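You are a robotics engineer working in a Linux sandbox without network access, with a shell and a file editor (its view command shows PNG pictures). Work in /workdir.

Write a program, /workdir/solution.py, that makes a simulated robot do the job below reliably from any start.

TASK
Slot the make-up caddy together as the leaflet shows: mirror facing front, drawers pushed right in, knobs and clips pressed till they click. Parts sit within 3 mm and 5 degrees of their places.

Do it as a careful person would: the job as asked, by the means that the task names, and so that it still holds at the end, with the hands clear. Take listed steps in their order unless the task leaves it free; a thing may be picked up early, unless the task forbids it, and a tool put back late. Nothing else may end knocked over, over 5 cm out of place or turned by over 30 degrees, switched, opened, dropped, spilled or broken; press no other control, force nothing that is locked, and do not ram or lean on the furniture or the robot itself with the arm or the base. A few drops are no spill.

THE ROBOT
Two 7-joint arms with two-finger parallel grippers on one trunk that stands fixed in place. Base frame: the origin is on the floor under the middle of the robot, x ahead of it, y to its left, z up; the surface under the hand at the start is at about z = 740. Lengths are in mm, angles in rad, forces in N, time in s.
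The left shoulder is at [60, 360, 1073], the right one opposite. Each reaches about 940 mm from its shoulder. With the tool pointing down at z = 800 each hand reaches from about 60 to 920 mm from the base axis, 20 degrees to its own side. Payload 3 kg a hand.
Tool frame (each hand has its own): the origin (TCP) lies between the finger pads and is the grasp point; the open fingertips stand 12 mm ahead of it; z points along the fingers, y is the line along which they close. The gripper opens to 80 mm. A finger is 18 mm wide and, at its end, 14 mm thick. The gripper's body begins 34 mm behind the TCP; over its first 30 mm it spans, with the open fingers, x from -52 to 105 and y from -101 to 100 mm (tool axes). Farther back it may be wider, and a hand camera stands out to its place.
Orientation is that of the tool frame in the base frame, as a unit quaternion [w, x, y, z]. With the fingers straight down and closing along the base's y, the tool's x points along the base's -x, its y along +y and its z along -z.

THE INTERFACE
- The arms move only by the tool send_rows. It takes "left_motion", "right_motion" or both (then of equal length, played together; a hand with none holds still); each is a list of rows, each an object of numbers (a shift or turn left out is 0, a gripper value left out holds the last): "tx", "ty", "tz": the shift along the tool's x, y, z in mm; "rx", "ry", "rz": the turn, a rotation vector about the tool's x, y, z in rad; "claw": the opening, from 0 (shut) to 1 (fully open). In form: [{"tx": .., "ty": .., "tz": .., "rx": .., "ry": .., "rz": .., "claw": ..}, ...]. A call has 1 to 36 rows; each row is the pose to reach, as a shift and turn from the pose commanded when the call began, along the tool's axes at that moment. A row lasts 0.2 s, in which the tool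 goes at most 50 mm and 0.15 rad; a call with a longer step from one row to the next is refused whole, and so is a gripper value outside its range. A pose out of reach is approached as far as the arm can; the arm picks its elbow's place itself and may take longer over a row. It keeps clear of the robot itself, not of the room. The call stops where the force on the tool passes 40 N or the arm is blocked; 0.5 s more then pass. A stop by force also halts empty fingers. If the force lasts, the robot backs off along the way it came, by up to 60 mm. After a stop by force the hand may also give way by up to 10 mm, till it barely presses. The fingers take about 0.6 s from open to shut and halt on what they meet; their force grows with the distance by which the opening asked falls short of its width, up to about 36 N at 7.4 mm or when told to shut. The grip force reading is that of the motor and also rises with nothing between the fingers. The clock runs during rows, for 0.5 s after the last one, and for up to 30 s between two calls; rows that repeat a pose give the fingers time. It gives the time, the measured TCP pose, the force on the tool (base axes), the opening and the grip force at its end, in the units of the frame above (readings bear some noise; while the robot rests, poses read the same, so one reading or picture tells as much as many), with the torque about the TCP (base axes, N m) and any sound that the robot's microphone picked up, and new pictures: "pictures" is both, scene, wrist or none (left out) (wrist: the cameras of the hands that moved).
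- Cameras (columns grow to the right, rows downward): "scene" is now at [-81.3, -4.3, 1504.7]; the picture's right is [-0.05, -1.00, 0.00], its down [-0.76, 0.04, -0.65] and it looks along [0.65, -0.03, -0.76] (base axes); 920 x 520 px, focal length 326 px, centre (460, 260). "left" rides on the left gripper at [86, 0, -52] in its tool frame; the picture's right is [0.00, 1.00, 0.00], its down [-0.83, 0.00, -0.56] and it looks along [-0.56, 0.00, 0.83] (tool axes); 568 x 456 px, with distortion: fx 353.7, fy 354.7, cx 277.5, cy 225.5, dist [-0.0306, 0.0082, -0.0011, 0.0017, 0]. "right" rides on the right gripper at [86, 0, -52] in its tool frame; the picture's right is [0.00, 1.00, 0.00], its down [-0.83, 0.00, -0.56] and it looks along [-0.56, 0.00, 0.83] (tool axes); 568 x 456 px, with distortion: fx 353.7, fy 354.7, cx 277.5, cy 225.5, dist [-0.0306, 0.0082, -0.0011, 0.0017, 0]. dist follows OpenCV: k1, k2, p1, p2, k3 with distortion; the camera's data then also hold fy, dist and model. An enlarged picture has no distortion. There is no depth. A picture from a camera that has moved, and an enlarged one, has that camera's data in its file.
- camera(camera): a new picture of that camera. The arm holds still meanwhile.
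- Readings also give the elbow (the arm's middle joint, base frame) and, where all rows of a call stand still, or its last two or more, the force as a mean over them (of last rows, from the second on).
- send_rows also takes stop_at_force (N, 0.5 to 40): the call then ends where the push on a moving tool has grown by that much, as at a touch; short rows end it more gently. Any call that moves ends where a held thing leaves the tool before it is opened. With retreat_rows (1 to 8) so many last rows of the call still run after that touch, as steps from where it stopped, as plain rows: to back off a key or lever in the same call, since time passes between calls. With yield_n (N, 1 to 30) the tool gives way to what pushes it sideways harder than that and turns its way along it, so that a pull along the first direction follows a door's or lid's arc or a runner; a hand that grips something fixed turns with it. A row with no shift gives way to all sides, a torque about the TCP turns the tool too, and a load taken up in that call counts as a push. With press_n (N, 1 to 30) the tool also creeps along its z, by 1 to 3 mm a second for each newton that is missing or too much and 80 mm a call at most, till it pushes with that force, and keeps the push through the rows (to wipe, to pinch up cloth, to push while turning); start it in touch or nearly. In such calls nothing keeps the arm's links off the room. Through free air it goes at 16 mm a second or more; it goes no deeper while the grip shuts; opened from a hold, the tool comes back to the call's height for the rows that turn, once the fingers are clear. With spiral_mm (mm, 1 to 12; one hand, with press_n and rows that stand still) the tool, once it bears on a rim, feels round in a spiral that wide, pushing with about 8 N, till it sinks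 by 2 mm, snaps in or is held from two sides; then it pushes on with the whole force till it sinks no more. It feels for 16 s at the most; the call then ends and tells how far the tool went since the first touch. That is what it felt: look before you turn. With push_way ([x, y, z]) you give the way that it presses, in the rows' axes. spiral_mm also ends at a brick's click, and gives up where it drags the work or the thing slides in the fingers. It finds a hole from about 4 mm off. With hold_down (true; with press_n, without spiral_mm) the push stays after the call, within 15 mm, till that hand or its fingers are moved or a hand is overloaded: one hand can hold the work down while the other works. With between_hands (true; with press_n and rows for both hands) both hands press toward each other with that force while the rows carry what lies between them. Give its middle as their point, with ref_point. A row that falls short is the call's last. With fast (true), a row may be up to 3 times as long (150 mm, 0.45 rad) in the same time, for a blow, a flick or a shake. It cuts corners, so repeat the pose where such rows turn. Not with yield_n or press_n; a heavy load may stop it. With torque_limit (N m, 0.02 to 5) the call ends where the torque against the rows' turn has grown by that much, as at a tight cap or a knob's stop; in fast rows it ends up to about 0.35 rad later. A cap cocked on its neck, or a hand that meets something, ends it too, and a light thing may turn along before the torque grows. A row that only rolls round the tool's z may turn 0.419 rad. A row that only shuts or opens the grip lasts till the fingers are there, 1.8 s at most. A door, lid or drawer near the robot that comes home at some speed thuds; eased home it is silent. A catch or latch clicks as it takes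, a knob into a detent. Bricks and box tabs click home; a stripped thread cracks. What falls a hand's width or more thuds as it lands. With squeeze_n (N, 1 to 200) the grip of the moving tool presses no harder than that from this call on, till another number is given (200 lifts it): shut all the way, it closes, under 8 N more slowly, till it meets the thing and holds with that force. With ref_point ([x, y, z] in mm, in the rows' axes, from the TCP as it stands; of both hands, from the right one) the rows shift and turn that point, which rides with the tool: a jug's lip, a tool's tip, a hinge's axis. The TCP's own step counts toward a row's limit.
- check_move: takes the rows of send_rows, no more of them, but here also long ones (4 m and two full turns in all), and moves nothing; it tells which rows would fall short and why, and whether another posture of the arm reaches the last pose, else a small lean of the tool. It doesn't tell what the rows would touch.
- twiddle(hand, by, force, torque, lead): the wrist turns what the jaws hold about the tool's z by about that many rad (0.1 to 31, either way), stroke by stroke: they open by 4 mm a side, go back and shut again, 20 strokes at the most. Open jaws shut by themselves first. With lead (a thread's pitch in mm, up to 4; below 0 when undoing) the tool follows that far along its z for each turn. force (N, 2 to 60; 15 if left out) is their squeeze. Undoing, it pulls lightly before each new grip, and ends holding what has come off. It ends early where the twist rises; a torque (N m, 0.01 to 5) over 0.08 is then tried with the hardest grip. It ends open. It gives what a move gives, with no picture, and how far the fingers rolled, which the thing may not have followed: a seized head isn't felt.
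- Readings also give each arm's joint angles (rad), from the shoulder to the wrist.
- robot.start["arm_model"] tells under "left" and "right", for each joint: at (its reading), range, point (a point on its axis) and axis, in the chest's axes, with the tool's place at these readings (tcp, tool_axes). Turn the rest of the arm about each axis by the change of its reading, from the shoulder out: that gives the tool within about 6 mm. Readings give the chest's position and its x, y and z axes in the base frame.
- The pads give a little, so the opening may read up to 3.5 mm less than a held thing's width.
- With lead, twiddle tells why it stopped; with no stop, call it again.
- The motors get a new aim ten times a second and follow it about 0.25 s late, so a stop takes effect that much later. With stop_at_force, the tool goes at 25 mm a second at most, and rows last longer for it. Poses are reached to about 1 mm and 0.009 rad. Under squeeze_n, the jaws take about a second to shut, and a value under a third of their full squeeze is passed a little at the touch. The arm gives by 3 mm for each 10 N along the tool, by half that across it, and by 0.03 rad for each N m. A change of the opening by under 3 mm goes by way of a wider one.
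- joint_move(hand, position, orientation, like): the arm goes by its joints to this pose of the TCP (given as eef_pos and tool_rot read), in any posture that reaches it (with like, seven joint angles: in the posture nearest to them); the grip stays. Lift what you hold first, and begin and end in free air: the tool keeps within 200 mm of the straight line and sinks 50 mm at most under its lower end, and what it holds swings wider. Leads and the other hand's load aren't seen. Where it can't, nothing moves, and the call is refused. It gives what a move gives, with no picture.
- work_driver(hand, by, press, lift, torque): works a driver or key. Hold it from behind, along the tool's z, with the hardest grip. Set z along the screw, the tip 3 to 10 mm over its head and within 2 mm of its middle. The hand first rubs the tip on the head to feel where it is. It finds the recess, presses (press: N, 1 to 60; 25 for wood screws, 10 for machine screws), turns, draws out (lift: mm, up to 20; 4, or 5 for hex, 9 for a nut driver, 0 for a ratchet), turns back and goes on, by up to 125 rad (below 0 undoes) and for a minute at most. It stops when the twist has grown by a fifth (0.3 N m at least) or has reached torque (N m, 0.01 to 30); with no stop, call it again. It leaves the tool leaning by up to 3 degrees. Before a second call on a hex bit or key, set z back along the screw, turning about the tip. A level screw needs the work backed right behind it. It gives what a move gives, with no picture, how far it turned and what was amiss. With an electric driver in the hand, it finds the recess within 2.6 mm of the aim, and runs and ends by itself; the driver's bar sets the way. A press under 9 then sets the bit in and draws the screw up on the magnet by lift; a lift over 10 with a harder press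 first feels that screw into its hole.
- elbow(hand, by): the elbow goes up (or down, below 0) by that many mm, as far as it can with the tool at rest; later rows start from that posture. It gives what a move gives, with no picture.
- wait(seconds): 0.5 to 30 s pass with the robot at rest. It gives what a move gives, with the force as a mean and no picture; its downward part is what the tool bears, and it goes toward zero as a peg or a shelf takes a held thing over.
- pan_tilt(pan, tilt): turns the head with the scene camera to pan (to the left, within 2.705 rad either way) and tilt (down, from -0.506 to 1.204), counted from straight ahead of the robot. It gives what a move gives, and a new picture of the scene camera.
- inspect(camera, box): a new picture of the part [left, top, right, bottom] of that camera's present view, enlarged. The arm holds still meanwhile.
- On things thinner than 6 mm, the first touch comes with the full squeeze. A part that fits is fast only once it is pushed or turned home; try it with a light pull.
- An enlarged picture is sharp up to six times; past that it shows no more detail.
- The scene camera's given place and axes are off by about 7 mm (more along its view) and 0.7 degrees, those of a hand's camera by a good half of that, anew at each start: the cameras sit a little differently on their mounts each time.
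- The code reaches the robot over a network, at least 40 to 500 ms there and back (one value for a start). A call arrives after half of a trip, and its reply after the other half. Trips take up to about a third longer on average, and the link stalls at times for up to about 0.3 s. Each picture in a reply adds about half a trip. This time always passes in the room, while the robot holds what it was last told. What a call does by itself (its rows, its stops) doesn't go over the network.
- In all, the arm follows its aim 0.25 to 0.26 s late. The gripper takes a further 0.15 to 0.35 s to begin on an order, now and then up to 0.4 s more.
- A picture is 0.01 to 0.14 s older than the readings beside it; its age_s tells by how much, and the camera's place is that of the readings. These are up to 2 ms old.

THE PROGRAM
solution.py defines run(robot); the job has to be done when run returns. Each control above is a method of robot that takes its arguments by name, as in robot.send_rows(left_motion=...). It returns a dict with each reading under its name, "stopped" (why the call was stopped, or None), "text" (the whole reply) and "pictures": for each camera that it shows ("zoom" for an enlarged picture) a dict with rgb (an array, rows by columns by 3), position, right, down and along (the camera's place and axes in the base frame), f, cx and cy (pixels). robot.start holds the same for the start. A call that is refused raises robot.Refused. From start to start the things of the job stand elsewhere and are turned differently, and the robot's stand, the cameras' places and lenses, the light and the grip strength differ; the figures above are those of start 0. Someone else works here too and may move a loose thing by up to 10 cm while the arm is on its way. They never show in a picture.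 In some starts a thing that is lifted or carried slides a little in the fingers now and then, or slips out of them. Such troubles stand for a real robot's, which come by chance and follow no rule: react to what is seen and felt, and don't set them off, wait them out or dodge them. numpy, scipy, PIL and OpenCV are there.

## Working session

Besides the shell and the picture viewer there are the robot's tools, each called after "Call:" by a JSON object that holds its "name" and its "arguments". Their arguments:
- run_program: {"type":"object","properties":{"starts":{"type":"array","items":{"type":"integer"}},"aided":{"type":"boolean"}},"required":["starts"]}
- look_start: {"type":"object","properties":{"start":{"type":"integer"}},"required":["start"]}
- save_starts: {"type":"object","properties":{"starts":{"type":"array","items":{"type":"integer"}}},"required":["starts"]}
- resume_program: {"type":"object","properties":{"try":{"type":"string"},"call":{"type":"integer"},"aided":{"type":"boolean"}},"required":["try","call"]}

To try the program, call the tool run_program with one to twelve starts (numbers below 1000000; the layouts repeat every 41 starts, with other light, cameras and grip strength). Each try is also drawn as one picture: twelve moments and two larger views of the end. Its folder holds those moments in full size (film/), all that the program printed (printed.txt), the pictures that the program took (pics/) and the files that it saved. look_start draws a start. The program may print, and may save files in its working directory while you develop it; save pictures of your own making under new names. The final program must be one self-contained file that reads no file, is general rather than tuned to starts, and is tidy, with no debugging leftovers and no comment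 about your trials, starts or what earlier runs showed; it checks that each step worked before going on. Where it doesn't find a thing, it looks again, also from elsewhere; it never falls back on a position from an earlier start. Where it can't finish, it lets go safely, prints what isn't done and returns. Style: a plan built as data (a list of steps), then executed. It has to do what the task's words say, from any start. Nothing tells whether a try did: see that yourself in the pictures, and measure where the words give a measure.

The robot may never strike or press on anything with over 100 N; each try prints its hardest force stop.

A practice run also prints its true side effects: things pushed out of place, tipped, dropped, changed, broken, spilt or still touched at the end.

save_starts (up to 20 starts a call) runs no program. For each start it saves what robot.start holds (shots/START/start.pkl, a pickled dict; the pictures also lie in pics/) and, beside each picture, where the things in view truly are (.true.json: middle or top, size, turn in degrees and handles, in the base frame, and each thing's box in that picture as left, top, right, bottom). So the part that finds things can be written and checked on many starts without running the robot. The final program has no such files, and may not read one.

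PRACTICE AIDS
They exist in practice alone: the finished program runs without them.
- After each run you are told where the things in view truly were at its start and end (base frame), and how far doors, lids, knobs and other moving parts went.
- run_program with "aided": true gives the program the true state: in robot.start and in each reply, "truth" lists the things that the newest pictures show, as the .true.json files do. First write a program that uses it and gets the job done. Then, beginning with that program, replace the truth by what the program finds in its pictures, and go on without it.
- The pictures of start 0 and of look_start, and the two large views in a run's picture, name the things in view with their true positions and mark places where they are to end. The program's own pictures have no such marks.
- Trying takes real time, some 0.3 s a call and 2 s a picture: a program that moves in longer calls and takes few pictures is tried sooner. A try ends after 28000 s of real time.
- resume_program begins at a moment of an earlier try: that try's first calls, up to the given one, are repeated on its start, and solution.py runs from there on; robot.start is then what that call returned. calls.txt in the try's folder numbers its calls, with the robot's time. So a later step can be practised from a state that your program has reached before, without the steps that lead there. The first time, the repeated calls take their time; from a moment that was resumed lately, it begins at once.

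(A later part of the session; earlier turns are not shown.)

```bash
cd /workdir; cat src/30_vision.py src/40_arms.py
```

```text
# ---------------------------------------------------------------------- seeing

# log(red / green) and log(blue / green) of each material
TINTS = {'white': (.04, .03), 'table': (.13, -.32), 'pink': (.40, .06), 'purple': (.16, .34),
         'teal': (-.55, -.10), 'brown': (.40, -.52), 'brass': (.22, -.75)}
DIRECTIONS = 8
VIEW_PLAY = (.25, .25, .25, .04, .04, .04)


class View:
    """An undistorted picture with its camera's pose (x right, y down, z ahead)."""

    def __init__(self, picture, pose, screens=(), cast=(0, 0)):
        self.pose, self.screens = pose, screens
        self.focal, self.centre = picture['f'], np.array([picture['cx'], picture['cy']])
        self.rgb = picture['rgb']
        self.image = cv2.GaussianBlur(self.rgb.astype(np.float32), (0, 0), .9)
        self.size = np.array(self.image.shape[1::-1])
        logs = np.log(self.image + 2)
        self.tint = logs[..., [0, 2]] - logs[..., [1]] - np.float32(cast)
        self.material = np.argmin([((self.tint - np.float32(t)) ** 2).sum(-1) for t in TINTS.values()], 0)
        self.edge_maps = {}

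    def project(self, points):
        """Pixels and depths of points in the room."""
        local = place(inv(self.pose), points)
        depth = np.maximum(local[..., 2], 1.)
        return local[..., :2] / depth[..., None] * self.focal + self.centre, depth

    def holds(self, pixels, border=4):
        return ((pixels >= border) & (pixels < self.size - border)).all(-1)

    def look_up(self, image, pixels, *layer):
        cell = np.clip(pixels + .5, 0, self.size - 1).astype(int)
        return image[(*layer, cell[..., 1], cell[..., 0])]

    def on_level(self, pixels, z):
        """Where the rays through the pixels meet the level z."""
        flat = (np.asarray(pixels, float) - self.centre) / self.focal
        rays = np.concatenate([flat, np.ones_like(flat[..., :1])], -1) @ self.pose[:3, :3].T
        return self.pose[:3, 3] + rays * (z - self.pose[2, 3]) / np.minimum(rays[..., 2:], -1e-3)

    def mask(self, colour):
        return (self.material == list(TINTS).index(colour)) & (self.image.max(-1) > 22)

    def edge_map(self, colour):
        """For each direction, how many pixels it is to the next such edge beside that colour."""
        if colour not in self.edge_maps:
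            logs = np.log(self.image + 25)
            dx, dy = (np.int16(cv2.Sobel(logs, cv2.CV_32F, *d) * 250) for d in ((1, 0), (0, 1)))
            edges = (cv2.Canny(dx, dy, 22, 45, L2gradient=True) > 0) & (
                cv2.dilate(np.uint8(self.mask(colour)), np.ones((7, 7))) > 0)
            dx, dy = np.float32(dx), np.float32(dy)
            across = np.arctan2(2 * (dx * dy).sum(-1), (dx * dx - dy * dy).sum(-1)) / (2 * np.pi) * DIRECTIONS
            off = [abs((across - k + DIRECTIONS / 2) % DIRECTIONS - DIRECTIONS / 2) for k in range(DIRECTIONS)]
            self.edge_maps[colour] = np.stack([
                cv2.distanceTransform(np.uint8(~(edges & (o < 1))), cv2.DIST_L2, 3) for o in off])
        return self.edge_maps[colour]

    def across(self, points, directions):
        """Pixels, depths, and the normals in the picture, of edge samples."""
        pixels, depth = self.project(points)
        along = unit(self.project(points + directions * .1)[0] - pixels)
        return pixels, depth, along[:, ::-1] * [-1, 1]

    def nearest_edge(self, pixels, normals, reach):
        """How far along its normal each pixel's likeliest edge is, and how clear it is (0 to 1)."""
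        steps = np.arange(-np.ceil(reach) - 1.5, np.ceil(reach) + 1.6, .5)
        profile = 0
        for aside in (-1.5, 0, 1.5):
            at = np.float32((pixels + aside * normals[:, ::-1] * [1, -1])[:, None] + steps[:, None] * normals[:, None])
            profile = profile + cv2.remap(self.image, at, None, cv2.INTER_CUBIC, borderMode=cv2.BORDER_REPLICATE) / 3
        slope = np.linalg.norm(profile[:, 2:] - profile[:, :-2], axis=2)
        slope /= .02 * profile.mean((1, 2))[:, None] + 1.2
        before, here, after, steps = slope[:, :-2], slope[:, 1:-1], slope[:, 2:], steps[2:-2]
        clear = here ** 2 / (here ** 2 + 1) * ((here >= before) & (here >= after) & (here > .5))
        best = (np.arange(len(pixels)), (clear * here ** .25 * np.exp(-(steps / reach) ** 2)).argmax(1))
        bend = np.minimum(before[best] - 2 * here[best] + after[best], -1e-6)
        return steps[best[1]] + .25 * np.clip((before[best] - after[best]) / bend, -2, 2), clear[best]

    def unhidden(self, points, scene):
        seen = self.holds(self.project(points)[0])
        return seen & ~hidden_from(self.pose[:3, 3], points, [*scene, *self.screens], seen)

    def edges_of(self, bodies, scene):
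        """Places and directions of the bodies' edges that the picture should show."""
        found = []
        for body in bodies:
            table, pose = body.shape.edges, body.pose
            sight = unit(place(inv(pose), self.pose[:3, 3]) - table[:, :3])
            least, most = np.sort([(table[:, k:k + 3] * sight).sum(1) for k in (6, 9)], 0)
            shown = np.where(table[:, 12] > 0, most > .18, (most > 0) & (least <= 0))
            shown &= ((least > 0) | (table[:, 13] == 0)) & (abs((table[:, 3:6] * sight).sum(1)) < .95)
            found.append(np.c_[place(pose, table[shown, :3]), table[shown, 3:6] @ pose[:3, :3].T])
        found = np.vstack(found)
        found = found[self.unhidden(found[:, :3], scene)]
        return found[:, :3], found[:, 3:]

    def skin_of(self, bodies, scene):
        """Points on the bodies that the picture should show, and the number of each one's material."""
        points = [body.points for body in bodies]
        kinds = np.repeat([list(TINTS).index(body.shape.colour) for body in bodies], [len(p) for p in points])
        seen = self.unhidden(np.vstack(points), scene)
        return np.vstack(points)[seen], kinds[seen]


def hidden_from(eye, points, bodies, asked=True):
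    hidden = np.zeros(len(points), bool)
    for body in bodies:
        rest, back = np.flatnonzero(asked & ~hidden), inv(body.pose)
        if len(rest):
            hidden[rest] = body.shape.hides(place(back, points[rest]), place(back, eye))
    return hidden


class Guess:
    """Bodies that move as one with the first, and how far off (mm, degrees) they may be along an anchor's axes."""

    def __init__(self, bodies, spread, anchor=None):
        self.bodies, self.spread = bodies, np.array(spread, float)
        self.anchor = frame(*bodies[0].middle) if anchor is None else anchor
        self.first = [body.pose for body in bodies]
        self.step, self.support, self.seen = np.zeros(6), 0., 0

    def motion(self, step):
        return self.anchor @ twist(step) @ inv(self.anchor)

    def settle_at(self, step):
        self.step = step
        for body, pose in zip(self.bodies, self.first):
            body.pose = self.motion(step) @ pose


def search(guess, views, scene, tries=600, rounds=6):
    """Moves a guess to where edges and colours match best within its spread, and returns that match."""
    clues = []
    for view in views:
        points, directions = (thinned(part, 220) for part in view.edges_of(guess.bodies, scene))
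        if len(points) > 5:
            normals = view.across(points, directions)[2]
            kinds = np.round(np.arctan2(normals[:, 1], normals[:, 0]) / np.pi * DIRECTIONS).astype(int) % DIRECTIONS
            skin, materials = (thinned(part, 80) for part in view.skin_of(guess.bodies, scene))
            maps = [view.edge_map(colour) for colour in {body.shape.colour for body in guess.bodies}]
            clues.append((view, points, kinds, np.bincount(kinds)[kinds] ** -.5, np.min(maps, 0), skin, materials))
    if not clues:
        return 0.

    def match(steps, tolerance):
        motions, total = guess.motion(steps) @ inv(guess.motion(guess.step)), 0
        for view, points, kinds, weights, edge_map, skin, materials in clues:
            pixels, depth = view.project(place(motions, points))
            off = view.look_up(edge_map, pixels, kinds) / np.maximum(tolerance * view.focal / depth, 1.2)
            total = total + np.where(view.holds(pixels), 1 / (1 + off ** 2), .3) @ weights / weights.sum()
            if len(skin):
                total += .4 * (view.look_up(view.material, view.project(place(motions, skin))[0]) == materials).mean(1)
        return total / len(clues) - .004 * ((steps / guess.spread) ** 2).sum(1)

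    dice = np.random.default_rng(0)
    best, spread = guess.step[None], guess.spread
    tolerance = max(.35 * spread[:3].max(), .6)
    for _ in range(rounds):
        steps = np.vstack([best, best[dice.integers(len(best), size=tries)] + dice.normal(size=(tries, 6)) * spread])
        scores = match(steps, tolerance)
        best = steps[np.argsort(-scores)[:tries // 30]]
        spread, tolerance = spread * .55, max(tolerance * .6, .4)
    guess.settle_at(best[0])
    return scores.max()


def refine(guesses, views, scene):
    """Fits the guesses to the edges in all views at once; each view may be a little off as well."""
    spreads = np.array([guess.spread for guess in guesses] + [VIEW_PLAY] * len(views))
    state = np.array([guess.step for guess in guesses] + [np.zeros(6)] * len(views))
    first = [view.pose for view in views]

    def pull(gradient, points, pose):
        turn = np.cross(points - pose[:3, 3], gradient) * np.radians(1)
        return np.c_[gradient @ pose[:3, :3], turn @ pose[:3, :3]]

    for reach in (4, 3, 2, 1.5):
        rows = []
        for (v, view), (g, guess) in itertools.product(enumerate(views), enumerate(guesses)):
            points, directions = view.edges_of(guess.bodies, scene)
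            if not len(points):
                continue
            pixels, depth, normals = view.across(points, directions)
            offset, clear = view.nearest_edge(pixels, normals, reach)
            slant = ((pixels - view.centre) * normals).sum(1)
            gradient = np.c_[normals * view.focal, -slant] @ view.pose[:3, :3].T / depth[:, None]
            jacobian = np.zeros((len(points), *state.shape))
            jacobian[:, g] = pull(gradient, points, guess.anchor @ frame(*guess.step[:3]))
            jacobian[:, len(guesses) + v] = -pull(gradient, points, view.pose)
            noise = np.hypot(.4, .15 * view.focal / depth)
            rows.append((jacobian.reshape(len(points), -1) / noise[:, None], offset / noise, clear,
                         np.full(len(points), g)))
        if not rows:
            break
        jacobian, offset, clear, owner = (np.concatenate(part) for part in zip(*rows))
        change, prior = np.zeros(state.size), spreads.ravel() ** -2.
        for slack in (reach, reach / 2, 1, 1):
            weight = .5 * clear / (1 + ((offset - jacobian @ change) / max(slack, 1)) ** 2)
            change = np.linalg.solve((jacobian.T * weight) @ jacobian + np.diag(prior),
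                                     jacobian.T @ (weight * offset) - prior * state.ravel())
        state += change.reshape(state.shape)
        agrees = (clear > .3) & (abs(offset - jacobian @ change) < 2)
        for g, guess in enumerate(guesses):
            guess.settle_at(state[g])
            guess.seen = int((owner == g).sum())
            guess.support = agrees[owner == g].sum() / max(guess.seen, 8)
        for view, pose, step in zip(views, first, state[len(guesses):]):
            view.pose = pose @ twist(step)
    for view, pose in zip(views, first):
        view.pose = pose


def fit(guesses, views, scene):
    for guess in guesses:
        search(guess, views, scene)
    refine(guesses, views, scene)
    return min(guess.support for guess in guesses)


def match_template(view, bodies, poses, allowed=None, most=240):
    """How well the picture's colours suit the bodies, with the first of them at each of the poses."""
    back = inv(bodies[0].pose)
    points = thinned(np.vstack([place(back, body.points) for body in bodies]), most)
    kinds = thinned(np.concatenate([[list(TINTS).index(b.shape.colour)] * len(b.points) for b in bodies]), most)
    material = view.material if allowed is None else np.where(allowed, view.material, -1)
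    scores = []
    for some in np.array_split(poses, len(poses) // 2000 + 1):
        pixels = view.project(place(some, points))[0]
        scores.append(((view.look_up(material, pixels) == kinds) & view.holds(pixels, 0)).mean(1))
    return np.concatenate(scores)


def colour_match(view, body, allowed, scene):
    """How much of the body shows its colour, times how much of that colour round it the body explains."""
    skin = view.skin_of([body], scene)[0]
    around = view.project(padded(body.points, 4))[0]
    pixels = thinned(np.argwhere(allowed)[:, ::-1], 20000)
    hull = cv2.fillConvexPoly(np.zeros(allowed.shape, np.uint8), cv2.convexHull(np.int32(around)), 1)
    pixels = thinned(pixels[view.look_up(hull, pixels) > 0], 400)
    if len(skin) < 10 or not len(pixels):
        return 0.
    explained = hidden_from(view.pose[:3, 3], view.on_level(pixels, body.points[:, 2].min() - 1), [body])
    return min(view.look_up(allowed, view.project(skin)[0]).mean() + .15, 1) * min(explained.mean() + .15, 1)


def find(group, view, others, level, inside):
    """Looks for the group's first body, at rest, among those pixels of its colour that the others don't explain.
    level is the table's; inside tells where to look at all. Returns how sure it is and the body's pose."""
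    body, eye, before = group[0], view.pose[:3, 3], group[0].local
    shape = body.shape
    pixels = np.argwhere(view.mask(shape.colour)[::2, ::2])[:, ::-1] * 2
    alike = [other for other in others if other.shape.colour == shape.colour]
    pixels = pixels[~hidden_from(eye, view.on_level(pixels, level), alike + list(view.screens))]
    seeds = []
    for rest, turns in shape.rests:
        middle = place(rest, shape.middle)
        spots = view.on_level(pixels, level + middle[2])
        free = inside(spots)
        free &= ~hidden_from(eye, spots, others, free)
        allowed = np.zeros(view.material.shape, np.uint8)
        allowed[pixels[free, 1], pixels[free, 0]] = 1
        allowed = cv2.morphologyEx(cv2.dilate(allowed, np.ones((3, 3))), cv2.MORPH_OPEN, np.ones((4, 4)))
        closed = np.argwhere(cv2.morphologyEx(allowed, cv2.MORPH_CLOSE, np.ones((41, 41))))
        if len(closed) < 20:
            continue
        spots = view.on_level(closed[np.random.default_rng(0).integers(len(closed), size=700), ::-1], level + middle[2])
        shifts = twist(np.c_[spots - [0, 0, middle[2]], np.zeros_like(spots)])
        poses = np.concatenate([shifts @ frame(rz=turn) @ frame(*-middle[:2]) @ rest for turn in range(0, turns, 12)])
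        body.pose = poses[0]
        scores = match_template(view, [body], poses, allowed > 0, 80)
        for _ in range(8):
            seed = poses[scores.argmax()]
            if scores.max() > .4:
                seeds.append((seed, allowed > 0))
            apart = untwist(inv(seed) @ poses)
            scores[(np.linalg.norm(apart[:, :3], axis=1) < shape.size / 4) & (np.linalg.norm(apart[:, 3:], axis=1) < 30)] = 0
    best = 0., None
    for seed, allowed in seeds:
        body.pose = seed
        doubt = min(shape.size / 10, 6)
        guess = Guess(group, (doubt, doubt, .6, .5, .5, 5))
        search(guess, [view], others + group, tries=240, rounds=5)
        refine([guess], [view], others + group)
        quality = guess.support * colour_match(view, body, allowed, others)
        best = max(best, (quality, body.pose), key=lambda result: result[0])
    body.local = before
    return best


# ---------------------------------------------------------------------- arms and hands

ALONG_X = frame(rx=90, rz=90)       # lays an outline into the y-z plane; its z is then the tool's x
PALM_SOLIDS = [
    Prism([(-101, -40), (-101, -100), (101, -100), (101, -40), (93, -34), (-93, -34)], -21, 21, pose=ALONG_X),
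    block(-25, 25, -101, 101, -100, -48), block(-31, 31, -60, 60, -108, -66), block(-52, -25, -17, 17, -80, -42),
    Prism([(25, -102), (40, -102), (85, -78), (85, -62), (25, -88)], -14, 14, pose=UPRIGHT),
    Prism(rounded(-46, 46, -46, 46, 40), -160, -108), block(-25, 25, 40, 88, -145, -108)]
CAMERA_BOX = block(76, 113, -22, 22, -84, -45)
FINGER_SOLIDS = [
    Prism([(-9, -6), (9, -6), (9, 9), (6, 12), (-6, 12), (-9, 9)], -14.5, 0, pose=UPRIGHT),
    Prism([(1, -3), (1, -34), (26, -34), (26, -28), (14.5, -3)], -10.5, 10.5, pose=ALONG_X)]
PALM = Shape(None, PALM_SOLIDS, step=0)
PALM_WITH_CAMERA = Shape(None, PALM_SOLIDS + [CAMERA_BOX], step=6)
FINGER = Shape(None, FINGER_SOLIDS, step=3)
FULL_OPENING = 80.


def finger_poses(opening):
    return frame(y=opening / 2), frame(y=-opening / 2, rz=180)


class Arm:
    """The kinematics of one arm; all methods work on several postures at once."""
    STRETCHED = .467        # the elbow's angle at full reach

    def __init__(self, model, chest):
        self.at, (self.low, self.high) = np.array(model['at']), np.array(model['range']).T
        self.low[3] = self.STRETCHED - .05
        self.points, self.axes = place(chest, model['point']), unit(model['axis']) @ chest[:3, :3].T
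        self.tool = chest @ aim(model['tcp'], model['tool_axes'][2], model['tool_axes'][1])

    def forward(self, joints):
        """Tool poses, and each joint's point and axis."""
        pose = np.broadcast_to(np.eye(4), (len(joints), 4, 4))
        points, axes = [], []
        for point, axis, angle in zip(self.points, self.axes, (joints - self.at).T):
            points.append(pose[:, :3, :3] @ point + pose[:, :3, 3])
            axes.append(pose[:, :3, :3] @ axis)
            turn = twist(np.c_[np.zeros((len(joints), 3)), np.degrees(angle)[:, None] * axis])
            turn[:, :3, 3] = point - turn[:, :3, :3] @ point
            pose = pose @ turn
        return pose @ self.tool, np.stack(points, 1), np.stack(axes, 1)

    def approach(self, joints, poses, rounds, margins, wish=0.):
        """Changes the postures as little as it takes to reach the poses. Returns them, and how awkward each is
        (infinite if its pose is out of reach). wish draws the swivel of the elbow back to the middle."""
        give = np.ones_like(joints)
        for _ in range(rounds):
            tool, points, axes = self.forward(joints)
            turn = Rotation.from_matrix(poses[:, :3, :3] @ np.swapaxes(tool[:, :3, :3], 1, 2)).as_rotvec()
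            miss = np.c_[(poses - tool)[:, :3, 3] / 300, turn]
            if not wish and abs(miss).max() < 3e-4:
                break
            jacobian = np.concatenate([np.cross(axes, tool[:, None, :3, 3] - points) / 300, axes], 2)
            yielding = jacobian * give[..., None]
            inverse = yielding @ inv(np.swapaxes(jacobian, 1, 2) @ yielding + 5e-4 * np.eye(6))
            change = -wish * joints * [0, 0, .6, 0, .1, 0, 0]
            change += (inverse @ (miss - (change[:, None] @ jacobian)[:, 0])[..., None])[..., 0]
            wanted = joints + change / np.maximum(abs(change).max(1, keepdims=True) / .4, 1)
            joints = np.clip(wanted, self.low + margins, self.high - margins)
            give = np.where(wanted == joints, np.minimum(give * 2, 1), .02)
        room = np.minimum(joints - self.low, self.high - joints).min(1)
        awkward = (.3 / np.maximum(room, .05) + joints[:, 2] ** 2 + np.maximum(abs(joints[:, 4]) - 1.2, 0)
                   + np.exp(-(joints[:, 5] / .25) ** 2))
        return joints, np.where((np.linalg.norm(miss, axis=1) < 2e-3) & (abs(joints[:, 2]) < 1), awkward, np.inf)

    def solve(self, poses):
        """Elbow-up postures for the tool poses, and how awkward each is."""
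        poses = np.reshape(poses, (-1, 4, 4))
        ahead = poses[:, :3, 3] - 200 * poses[:, :3, 2] - self.points[0]
        joints = np.tile([0, .1, 0, 2., 0, 1., 0], (len(poses), 1))
        joints[:, 0] = np.arctan2(ahead[:, 1], ahead[:, 0])
        left = inv(self.forward(joints)[0]) @ poses
        joints[:, 6] = np.arctan2(left[:, 1, 0] - left[:, 0, 1], left[:, 0, 0] + left[:, 1, 1])
        joints = self.approach(joints, poses, 22, np.r_[[.1] * 6, -99], wish=1)[0]
        middle = (self.low[6] + self.high[6]) / 2
        joints[:, 6] = (joints[:, 6] - middle + np.pi) % (2 * np.pi) - np.pi + middle
        return self.approach(joints, poses, 14, np.r_[[.1] * 6, .18])

    def follow(self, paths, joints=None):
        """The postures, and how awkward each is, along paths of tool poses; joints are those to begin with."""
        joints, awkward = self.solve(paths[:, 0]) if joints is None else (joints, np.zeros(len(joints)))
        stages = [(joints, awkward)]
        for poses in np.swapaxes(paths, 0, 1)[1:]:
            stages.append(self.approach(stages[-1][0], poses, 12, .07))
        return tuple(np.stack(results, 1) for results in zip(*stages))

    def balls(self, joints):
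        """Centres and radii of balls that cover the links."""
        tool, points, axes = self.forward(joints)
        shoulder, elbow, wrist = points[:, 1], points[:, 3], points[:, 5]
        balls = [(shoulder + f * (elbow - shoulder), r) for f, r in ((.4, 95), (.7, 100), (1, 135))]
        balls += [(elbow + f * (wrist - elbow), r) for f, r in ((.25, 85), (.45, 85), (.65, 105), (.82, 115))]
        balls += [(wrist + s * axes[:, 5], 62) for s in (-68, 0, 68)]
        balls += [(tool[:, :3, 3] - back * tool[:, :3, 2], 56) for back in (170, 210, 245)]
        return np.stack([centre for centre, _ in balls], 1), np.array([radius for _, radius in balls])


def read_pose(position, quaternion):
    pose = frame(*position)
    pose[:3, :3] = Rotation.from_quat(np.roll(quaternion, -1)).as_matrix()
    return pose


class Hand:
    """One hand: its latest readings and its plain moves."""

    def __init__(self, name, robot):
        self.name, self.robot, self.other, self.load, self.busy = name, robot, None, None, False
        start = robot.start
        chest = aim(start['chest position'], start['chest axes'][2], start['chest axes'][1])
        self.arm = Arm(start['arm_model'][name], chest)
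        self.side = np.sign(self.arm.points[0, 1])
        self.read(start)
        self.aimed = self.pose      # the pose that it was last told to take
        self.camera = Camera(name, robot, start['pictures'][name], self.pose)

    def read(self, reply):
        key = self.name + '_'
        self.pose = read_pose(reply[key + 'eef_pos'], reply[key + 'tool_rot'])
        self.joints, self.force = np.array(reply[key + 'joint angles']), np.array(reply[key + 'wrist_force'])
        self.opening = reply[key + 'grip_width']

    def call(self, control, **arguments):
        """Uses a control of the robot, and tells whether it ran to its end."""
        try:
            self.reply = getattr(self.robot, control)(**arguments)
        except self.robot.Refused as refusal:
            raise Trouble(f'{control} was refused: {refusal}')
        for hand in (self, self.other):
            hand.read(self.reply)
        if self.reply['stopped']:
            self.aimed = self.pose
        return not self.reply['stopped']

    def rows(self, rows, **options):
        return self.call('send_rows', **{self.name + '_motion': rows}, **options)

    def line(self, *poses, pace=20., **options):
        """Takes the tool through the poses on straight lines, at most pace mm a row."""
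        path = [self.aimed]
        for pose in poses:
            path.extend(between(path[-1], pose, pace, min(pace / 3 + .5, 6)))
        for first in range(0, len(path) - 1, 35):
            steps = untwist(inv(path[first]) @ np.array(path[first + 1:first + 36])) * np.repeat([1, np.pi / 180], 3)
            rows = [dict(zip(('tx', 'ty', 'tz', 'rx', 'ry', 'rz'), step)) for step in steps.tolist()]
            if not self.rows(rows + rows[-1:], **options):
                return False
            self.aimed = path[first + len(rows)]
        if gap(self.aimed, self.pose)[0] > 2.5 + .4 * np.linalg.norm(self.force):
            self.aimed = self.pose
            return False
        return True

    def trim(self, goal, within=.7):
        """Takes the tool to a goal near by, and tries again while it ends too far off."""
        for _ in range(4):
            self.line(goal, pace=4)
            if np.all(np.less(gap(goal, self.pose), (within, .25))):
                break
            self.aimed = self.aimed @ twist(untwist(inv(self.aimed) @ self.pose) / 2)

    def ease(self):
        """Takes the push off whatever the hand bears on."""
        self.line(self.pose, pace=2)

    def jump(self, pose, joints):
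        """Goes to a pose by the joints."""
        quaternion = np.roll(Rotation.from_matrix(pose[:3, :3]).as_quat(), 1)
        if not self.call('joint_move', hand=self.name, position=pose[:3, 3].tolist(),
                         orientation=quaternion.tolist(), like=joints.tolist()):
            raise Trouble(f'the {self.name} arm was stopped on its way: {self.reply["stopped"]}')
        self.aimed = pose

    def spread(self, opening, **options):
        if abs(opening - self.opening) > 1 or not opening:
            self.rows([{'claw': float(np.clip(opening / FULL_OPENING, 0, 1))}], **options)

    def rest(self, seconds=.5):
        self.call('wait', seconds=seconds)

    def bodies(self, pose=None, joints=None):
        """The fingers, the links and the hand with its camera, as they are now or at that pose."""
        pose, joints = (self.pose, self.joints) if pose is None else (pose, joints)
        centres, radii = self.arm.balls(joints[None])
        return [Body(self.name, FINGER, pose @ finger) for finger in finger_poses(self.opening)] + [
            Body(self.name, Shape(None, [Balls(centres[0], radii)], step=0), np.eye(4)),
            Body(self.name, PALM_WITH_CAMERA, pose)]

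    def clearance(self, poses, joints, obstacles, within=10., opening=None):
        """How near the hand, its load and its arm come to the obstacles at each pose, up to within."""
        fingers = finger_poses(self.opening if opening is None else opening)
        skin = [PALM_WITH_CAMERA.skin, *[place(finger, FINGER.skin) for finger in fingers]]
        if self.load:
            skin.append(place(self.load.local, self.load.shape.skin))
        result = room_for(np.vstack(skin)[::5 if within > 15 else 1], poses, obstacles, within)
        centres, radii = self.arm.balls(joints)
        for body in obstacles:
            found = body.shape.nearness(place(inv(body.pose), centres.reshape(-1, 3)), within + radii.max())
            result = np.minimum(result, (found.reshape(len(poses), -1) - radii).min(1))
        return result

    @contextmanager
    def reserved(self):
        """Meanwhile the hand is not sent out of the other's way."""
        before, self.busy = self.busy, True
        try:
            yield
        finally:
            self.busy = before

    def picture(self, points):
        screens = self.bodies()[:2] + [Body(self.name, PALM, self.pose)] + self.other.bodies()
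        return self.camera.picture(self.pose, points, screens)


class Camera:
    """A camera, and its pose on whatever carries it."""

    def __init__(self, name, robot, picture, carrier):
        self.name, self.robot, self.cast = name, robot, np.zeros(2)
        self.mount = inv(carrier) @ aim(picture['position'], picture['along'], picture['down'])
        self.focal, self.centre = picture['f'], np.array([picture['cx'], picture['cy']])
        self.size = np.array(picture['rgb'].shape[1::-1])

    def picture(self, carrier, points, screens):
        """An enlarged picture of the region that holds the points."""
        local = place(inv(carrier @ self.mount), points)
        pixels = local[:, :2] / np.maximum(local[:, 2:], 10) * self.focal + self.centre
        low, high = np.clip([pixels.min(0) - 10, pixels.max(0) + 10], 0, self.size)
        extent = self.size * np.clip(((high - low) / self.size).max(), 1 / 6, 1)
        corner = np.clip((low + high - extent) / 2, 0, self.size - extent)
        reply = self.robot.inspect(camera=self.name, box=[int(round(v)) for v in (*corner, *(corner + extent))])
        return View(reply['pictures']['zoom'], carrier @ self.mount, screens, self.cast)

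    def balance(self, view, white, scene):
        """Learns the camera's colour cast from a white body."""
        tints = view.look_up(view.tint, view.project(view.skin_of([white], scene)[0])[0])
        self.cast = self.cast + np.clip(np.median(tints, 0) - TINTS['white'], -.1, .1)
```

```bash
cd /workdir; cat src/50_bench.py src/60_survey.py
```

```text
# ---------------------------------------------------------------------- the bench

TABLE_LEVEL = 740.
DOWN = frame(ry=180)        # the tool pointing down and closing along y


class Bench:
    """Everything that is known about the room, and the moves and looks that need that knowledge."""

    def __init__(self, robot):
        self.robot = robot
        self.left, self.right = Hand('left', robot), Hand('right', robot)
        self.left.other, self.right.other = self.right, self.left
        self.head, self.racks = None, None
        self.things, self.surroundings = {}, []

    def __getitem__(self, name):
        return self.things[name]

    @property
    def scene(self):
        """The things whose places are known."""
        return [body for body in self.things.values() if body.known]

    def riders(self, body):
        """The body and all that rides on it."""
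        return [body] + [rider for rider in self.things.values() if rider.parent is body]

    # ------------------------------------------------------------------ moving

    def obstacles(self, hand, ignore=()):
        return [body for body in self.scene + self.surroundings if body is not hand.load and body not in ignore]

    def free_way(self, hand, goal, posture, obstacles):
        """Two postures, over the hand and over the goal, with a free swing of the joints between them."""
        def rise(pose, joints, level):
            if pose[2, 3] > level - 15:
                return pose, joints
            poses = np.array([pose, *between(pose, raised(pose, level - pose[2, 3]), 25)])
            (joints,), (awkward,) = hand.arm.follow(poses[None], joints[None])
            space = hand.clearance(poses, joints, obstacles, 16)
            return (poses[-1], joints[-1]) if np.isfinite(awkward).all() and space.min() > min(space[0], 10) - 2 else None

        for wanted, level in itertools.product((24, 10), [0, *np.arange(160, 480, 45) + TABLE_LEVEL]):
            ends = rise(hand.pose, hand.joints, level), rise(goal, posture, level)
            if all(ends):
                (_, first), (_, last) = ends
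                joints = np.linspace(first, last, int(abs(last - first).max() / .07) + 8)
                space = hand.clearance(hand.arm.forward(joints)[0], joints, obstacles, 30)
                if space.min() > max(wanted, min(space[0], space[-1], 24) - 3):
                    return ends
        return None

    def travel(self, hand, goal):
        """Takes the hand to the goal through free air; an idle other hand makes way."""
        other = hand.other
        joints, awkward = hand.arm.solve(goal)
        if np.isinf(awkward[0]):
            raise Trouble(f'a place is out of the {hand.name} hand\'s reach')

        def plan():
            return self.free_way(hand, goal, joints[0], self.obstacles(hand) + other.bodies())

        crowded = hand.clearance(goal[None], joints, other.bodies(), 70)[0] < 70
        way = None if crowded and not other.busy else plan()
        if not way and not other.busy:
            with hand.reserved():
                self.park(other)
            way = plan()
        if not way and not np.allclose(goal, self.parking(hand)):
            self.park(hand)
            way = plan()
        if not way:
            raise Trouble(f'there is no free way for the {hand.name} hand')
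        (top, _), (over_goal, posture) = way
        arrived = top is hand.pose or hand.line(top)
        if arrived:
            hand.jump(over_goal, posture)
        if not (arrived and (over_goal is goal or hand.line(goal))):
            raise Trouble(f'the {hand.name} hand met something on its way')

    @staticmethod
    def parking(hand):
        return frame(340, hand.side * 390, TABLE_LEVEL + 400) @ DOWN

    def park(self, hand):
        if gap(hand.pose, self.parking(hand))[0] > 20:
            self.travel(hand, self.parking(hand))

    # ------------------------------------------------------------------ looking

    def vantage(self, hand, points, headings=range(-180, 180, 20), slopes=(56, 40), distances=(270,),
                avoid=(), merit=lambda eye: 0):
        """The tool pose from which the hand's camera sees the points best, or None."""
        middle, points = points.mean(0), thinned(points, 150)
        eyes = []
        for turn, slope, distance in itertools.product(headings, slopes, distances):
            way = frame(ry=slope, rz=turn)
            eyes.append(aim(middle - distance * way[:3, 0], way[:3, 0], way[:3, 2]))
        poses = np.array(eyes) @ inv(hand.camera.mount)
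        joints, awkward = hand.arm.solve(poses)
        obstacles = self.obstacles(hand) + list(avoid)
        ranked = []
        for k in np.flatnonzero(np.isfinite(awkward)):
            shown = 1 - hidden_from(eyes[k][:3, 3], points, self.scene + list(avoid)[:4]).mean()
            effort = .04 * awkward[k] + .03 * abs(joints[k] - hand.joints).max()
            ranked.append((shown + merit(eyes[k][:3, 3]) - effort, k))
        for _, k in sorted(ranked, reverse=True):
            if hand.clearance(poses[k:k + 1], joints[k:k + 1], obstacles, 40, FULL_OPENING)[0] > 32:
                return poses[k]
        return None

    def look(self, hand, points, margin=15., **wishes):
        """Goes to a good vantage and returns a picture of the points, or None if there is no vantage."""
        pose = self.vantage(hand, points, **wishes)
        if pose is None:
            return None
        self.travel(hand, pose)
        if not hand.load:
            hand.spread(FULL_OPENING)
        return hand.picture(padded(points, margin))

    def head_picture(self, points):
        return self.head.picture(np.eye(4), points, self.left.bodies() + self.right.bodies())

    def work_area(self, points):
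        local = place(inv(self.racks), points)[..., :2]
        return ((local > np.array(WORK_AREA)[:, 0]) & (local < np.array(WORK_AREA)[:, 1])).all(-1)

    def views_near(self, spot, radius):
        """Pictures of the table from the head and then from the hands, beginning round the spot."""
        def patch(centre, half):
            return centre + half * np.array([(x, y, 0) for x in (-1, 0, 1) for y in (-1, 0, 1)])

        for hand in (self.left, self.right):
            if not hand.busy:
                self.park(hand)
        yield self.head_picture(patch(spot, radius))
        spots = place(self.racks, [(x, y, 0) for x in (-110, -280, -450) for y in range(-380, 420, 195)])
        for centre in [spot, *sorted(spots, key=lambda other: np.linalg.norm(other - spot))]:
            hands = [hand for hand in (self.left, self.right) if not hand.busy]
            hand = min(hands, key=lambda hand: np.linalg.norm(hand.arm.points[0] - centre))
            view = self.look(hand, patch(centre, 70), 60, slopes=(56, 70), distances=(300,))
            if view:
                yield view

    def locate(self, bodies, spot, radius=150.):
        """Finds the bodies, wherever on the table they are."""
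        for body in bodies:
            body.parent = body.local = None
        for view in self.views_near(spot, radius):
            for body in bodies:
                if body.local is None:
                    group = self.riders(body)
                    others = [thing for thing in self.scene if thing not in group]
                    quality, pose = find(group, view, others, self.racks[2, 3], self.work_area)
                    if quality > .45:
                        body.pose = pose
            if all(body.local is not None for body in bodies):
                return
        raise Trouble('not found: ' + ', '.join(body.name for body in bodies if body.local is None))


# ---------------------------------------------------------------------- getting to know the bench

LARGE_THINGS = {'base': BASE, 'lower drawer': DRAWER, 'upper drawer': DRAWER, 'cup': CUP,
                'shelf': SHELF, 'window board': WINDOW_BOARD}
SMALL_THINGS = {'left clip': CLIP, 'right clip': CLIP, 'lower knob': KNOB, 'upper knob': KNOB}


def racked(bench):
    """The racks and the parts that stand in them."""
    return [body for name, *_ in RACKS for body in bench.riders(bench[name])]


def set_racks(bench, pose):
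    bench.racks = pose
    for name, _, local, _ in RACKS:
        bench[name].pose = pose @ local
    bench.surroundings = [Body(name, Shape(None, [solid], step=0), pose) for name, solid in SURROUNDINGS]


def levelled(pose, z):
    return frame(*pose[:2, 3], z, rz=heading(pose))


def find_racks(bench):
    """Slides the racks' colours over the whole table, then fits their edges."""
    for hand in (bench.left, bench.right):
        hand.line(raised(hand.pose, max(TABLE_LEVEL + 330 - hand.pose[2, 3], 1)))
        bench.park(hand)
    for name, shape, _, parts in RACKS:
        bench.things[name] = Body(name, shape)
        bench.things.update({part: Body(part, form, pose, bench[name]) for part, form, pose in parts})
    grid = twist([(x, y, TABLE_LEVEL, 0, 0, turn) for x in range(550, 1050, 10) for y in range(-400, 300, 10)
                  for turn in (-12, -6, 0, 6, 12)])
    group = racked(bench)
    for pan in (0, -.4, .4):
        picture = bench.robot.pan_tilt(pan=pan, tilt=.85)['pictures']['scene']
        bench.head = Camera('scene', bench.robot, picture, np.eye(4))
        set_racks(bench, grid[0])
        view = View(picture, bench.head.mount)
        set_racks(bench, grid[match_template(view, group, grid @ RACKS[0][2]).argmax()])
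        view = bench.head_picture(padded(np.vstack([body.points for body in group]), 25))
        guess = Guess(group, (8, 8, 5, .5, .5, 2))
        if fit([guess], [view], group) > .45:
            seen = guess.motion(guess.step) @ bench.racks
            set_racks(bench, levelled(seen, TABLE_LEVEL))
            bench.head.mount = bench.racks @ inv(seen) @ bench.head.mount
            bench.head.balance(bench.head_picture(bench['left post wall'].points), bench['left post wall'], group)
            return
    raise Trouble('the racks with the parts were not found')


def sight_base(bench, hand):
    """The base as the hand's camera sees it from several sides: tool poses and the base in the camera's frame."""
    base, sightings = bench['base'], []
    ahead = np.degrees(np.arctan2(*(base.middle - hand.arm.points[0])[1::-1]))
    for turn, slope in ((0, 56), (-70, 45), (-35, 80), (70, 45), (35, 70), (0, 36)):
        view = bench.look(hand, base.points, headings=[ahead + turn * f for f in (1, .75, .5)],
                          slopes=(slope,), distances=(260, 320))
        if view and fit([Guess([base], (7, 7, 4, .5, .5, 1.5))], [view], bench.scene) > .55:
            if not sightings:
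                hand.camera.balance(view, base, bench.scene)
            sightings.append((hand.pose, inv(view.pose) @ base.pose))
        elif view:
            bench.locate([base], base.middle, 280)
            sightings = []
    return sightings


def calibrate(bench):
    """Finds how the cameras really sit on the hands: every view of the base must put it in the same place."""
    base, hands = bench['base'], (bench.left, bench.right)
    corners = np.array([(x, y, 0) for x in (-90, 90) for y in (-50, 50)])
    for _ in range(3):
        sightings = [sight_base(bench, hand) for hand in hands]
        start = levelled(base.pose, TABLE_LEVEL + 12)

        def misfit(steps):
            *mounts, shift = twist(steps.reshape(3, 6))
            off = [place(tool @ hand.camera.mount @ mount @ seen, corners) - place(start @ shift, corners)
                   for hand, mount, some in zip(hands, mounts, sightings) for tool, seen in some]
            return np.r_[np.ravel(off) / .4, steps / np.r_[4, 4, 5, .6, .6, .6, 4, 4, 5, .6, .6, .6, 50, 50, 3, .03, .03, 20]]

        result = least_squares(misfit, np.zeros(18))
        if min(map(len, sightings)) >= 4 and np.std(result.fun[:-18]) * .4 < .6:
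            for hand, step in zip(hands, result.x.reshape(3, 6)):
                hand.camera.mount = hand.camera.mount @ twist(step)
            base.pose = start @ twist(result.x[12:])
            return
    raise Trouble('the hand cameras could not be calibrated')


def survey(bench):
    """Finds every thing, and brings the three cameras into agreement."""
    find_racks(bench)
    bench.things.update({name: Body(name, shape) for name, shape in {**LARGE_THINGS, **SMALL_THINGS}.items()})
    bench.locate([bench['base']], place(bench.racks, (-280, 0, 0)), 300)
    calibrate(bench)
    group = racked(bench)
    views = [bench.look(hand, np.vstack([body.points for body in bench.riders(bench[name])]), distances=(330,))
             for hand, name in ((bench.right, 'back rack'), (bench.left, 'wall rack'))]
    guess = Guess(group, (10, 10, 1, .05, .05, 1))
    if not all(views) or fit([guess], views, bench.scene) < .5:
        raise Trouble('the racks were not seen from near by')
    seen = guess.motion(guess.step) @ bench.racks
    bench.head.mount = seen @ inv(bench.racks) @ bench.head.mount
    set_racks(bench, levelled(seen, bench['base'].pose[2, 3] - 12))
    bench.locate([bench[name] for name in LARGE_THINGS if name != 'base'], place(bench.racks, (-200, 0, 0)), 400)
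    bench.locate([bench[name] for name in SMALL_THINGS], place(bench.racks, (-130, 0, 0)), 170)
```

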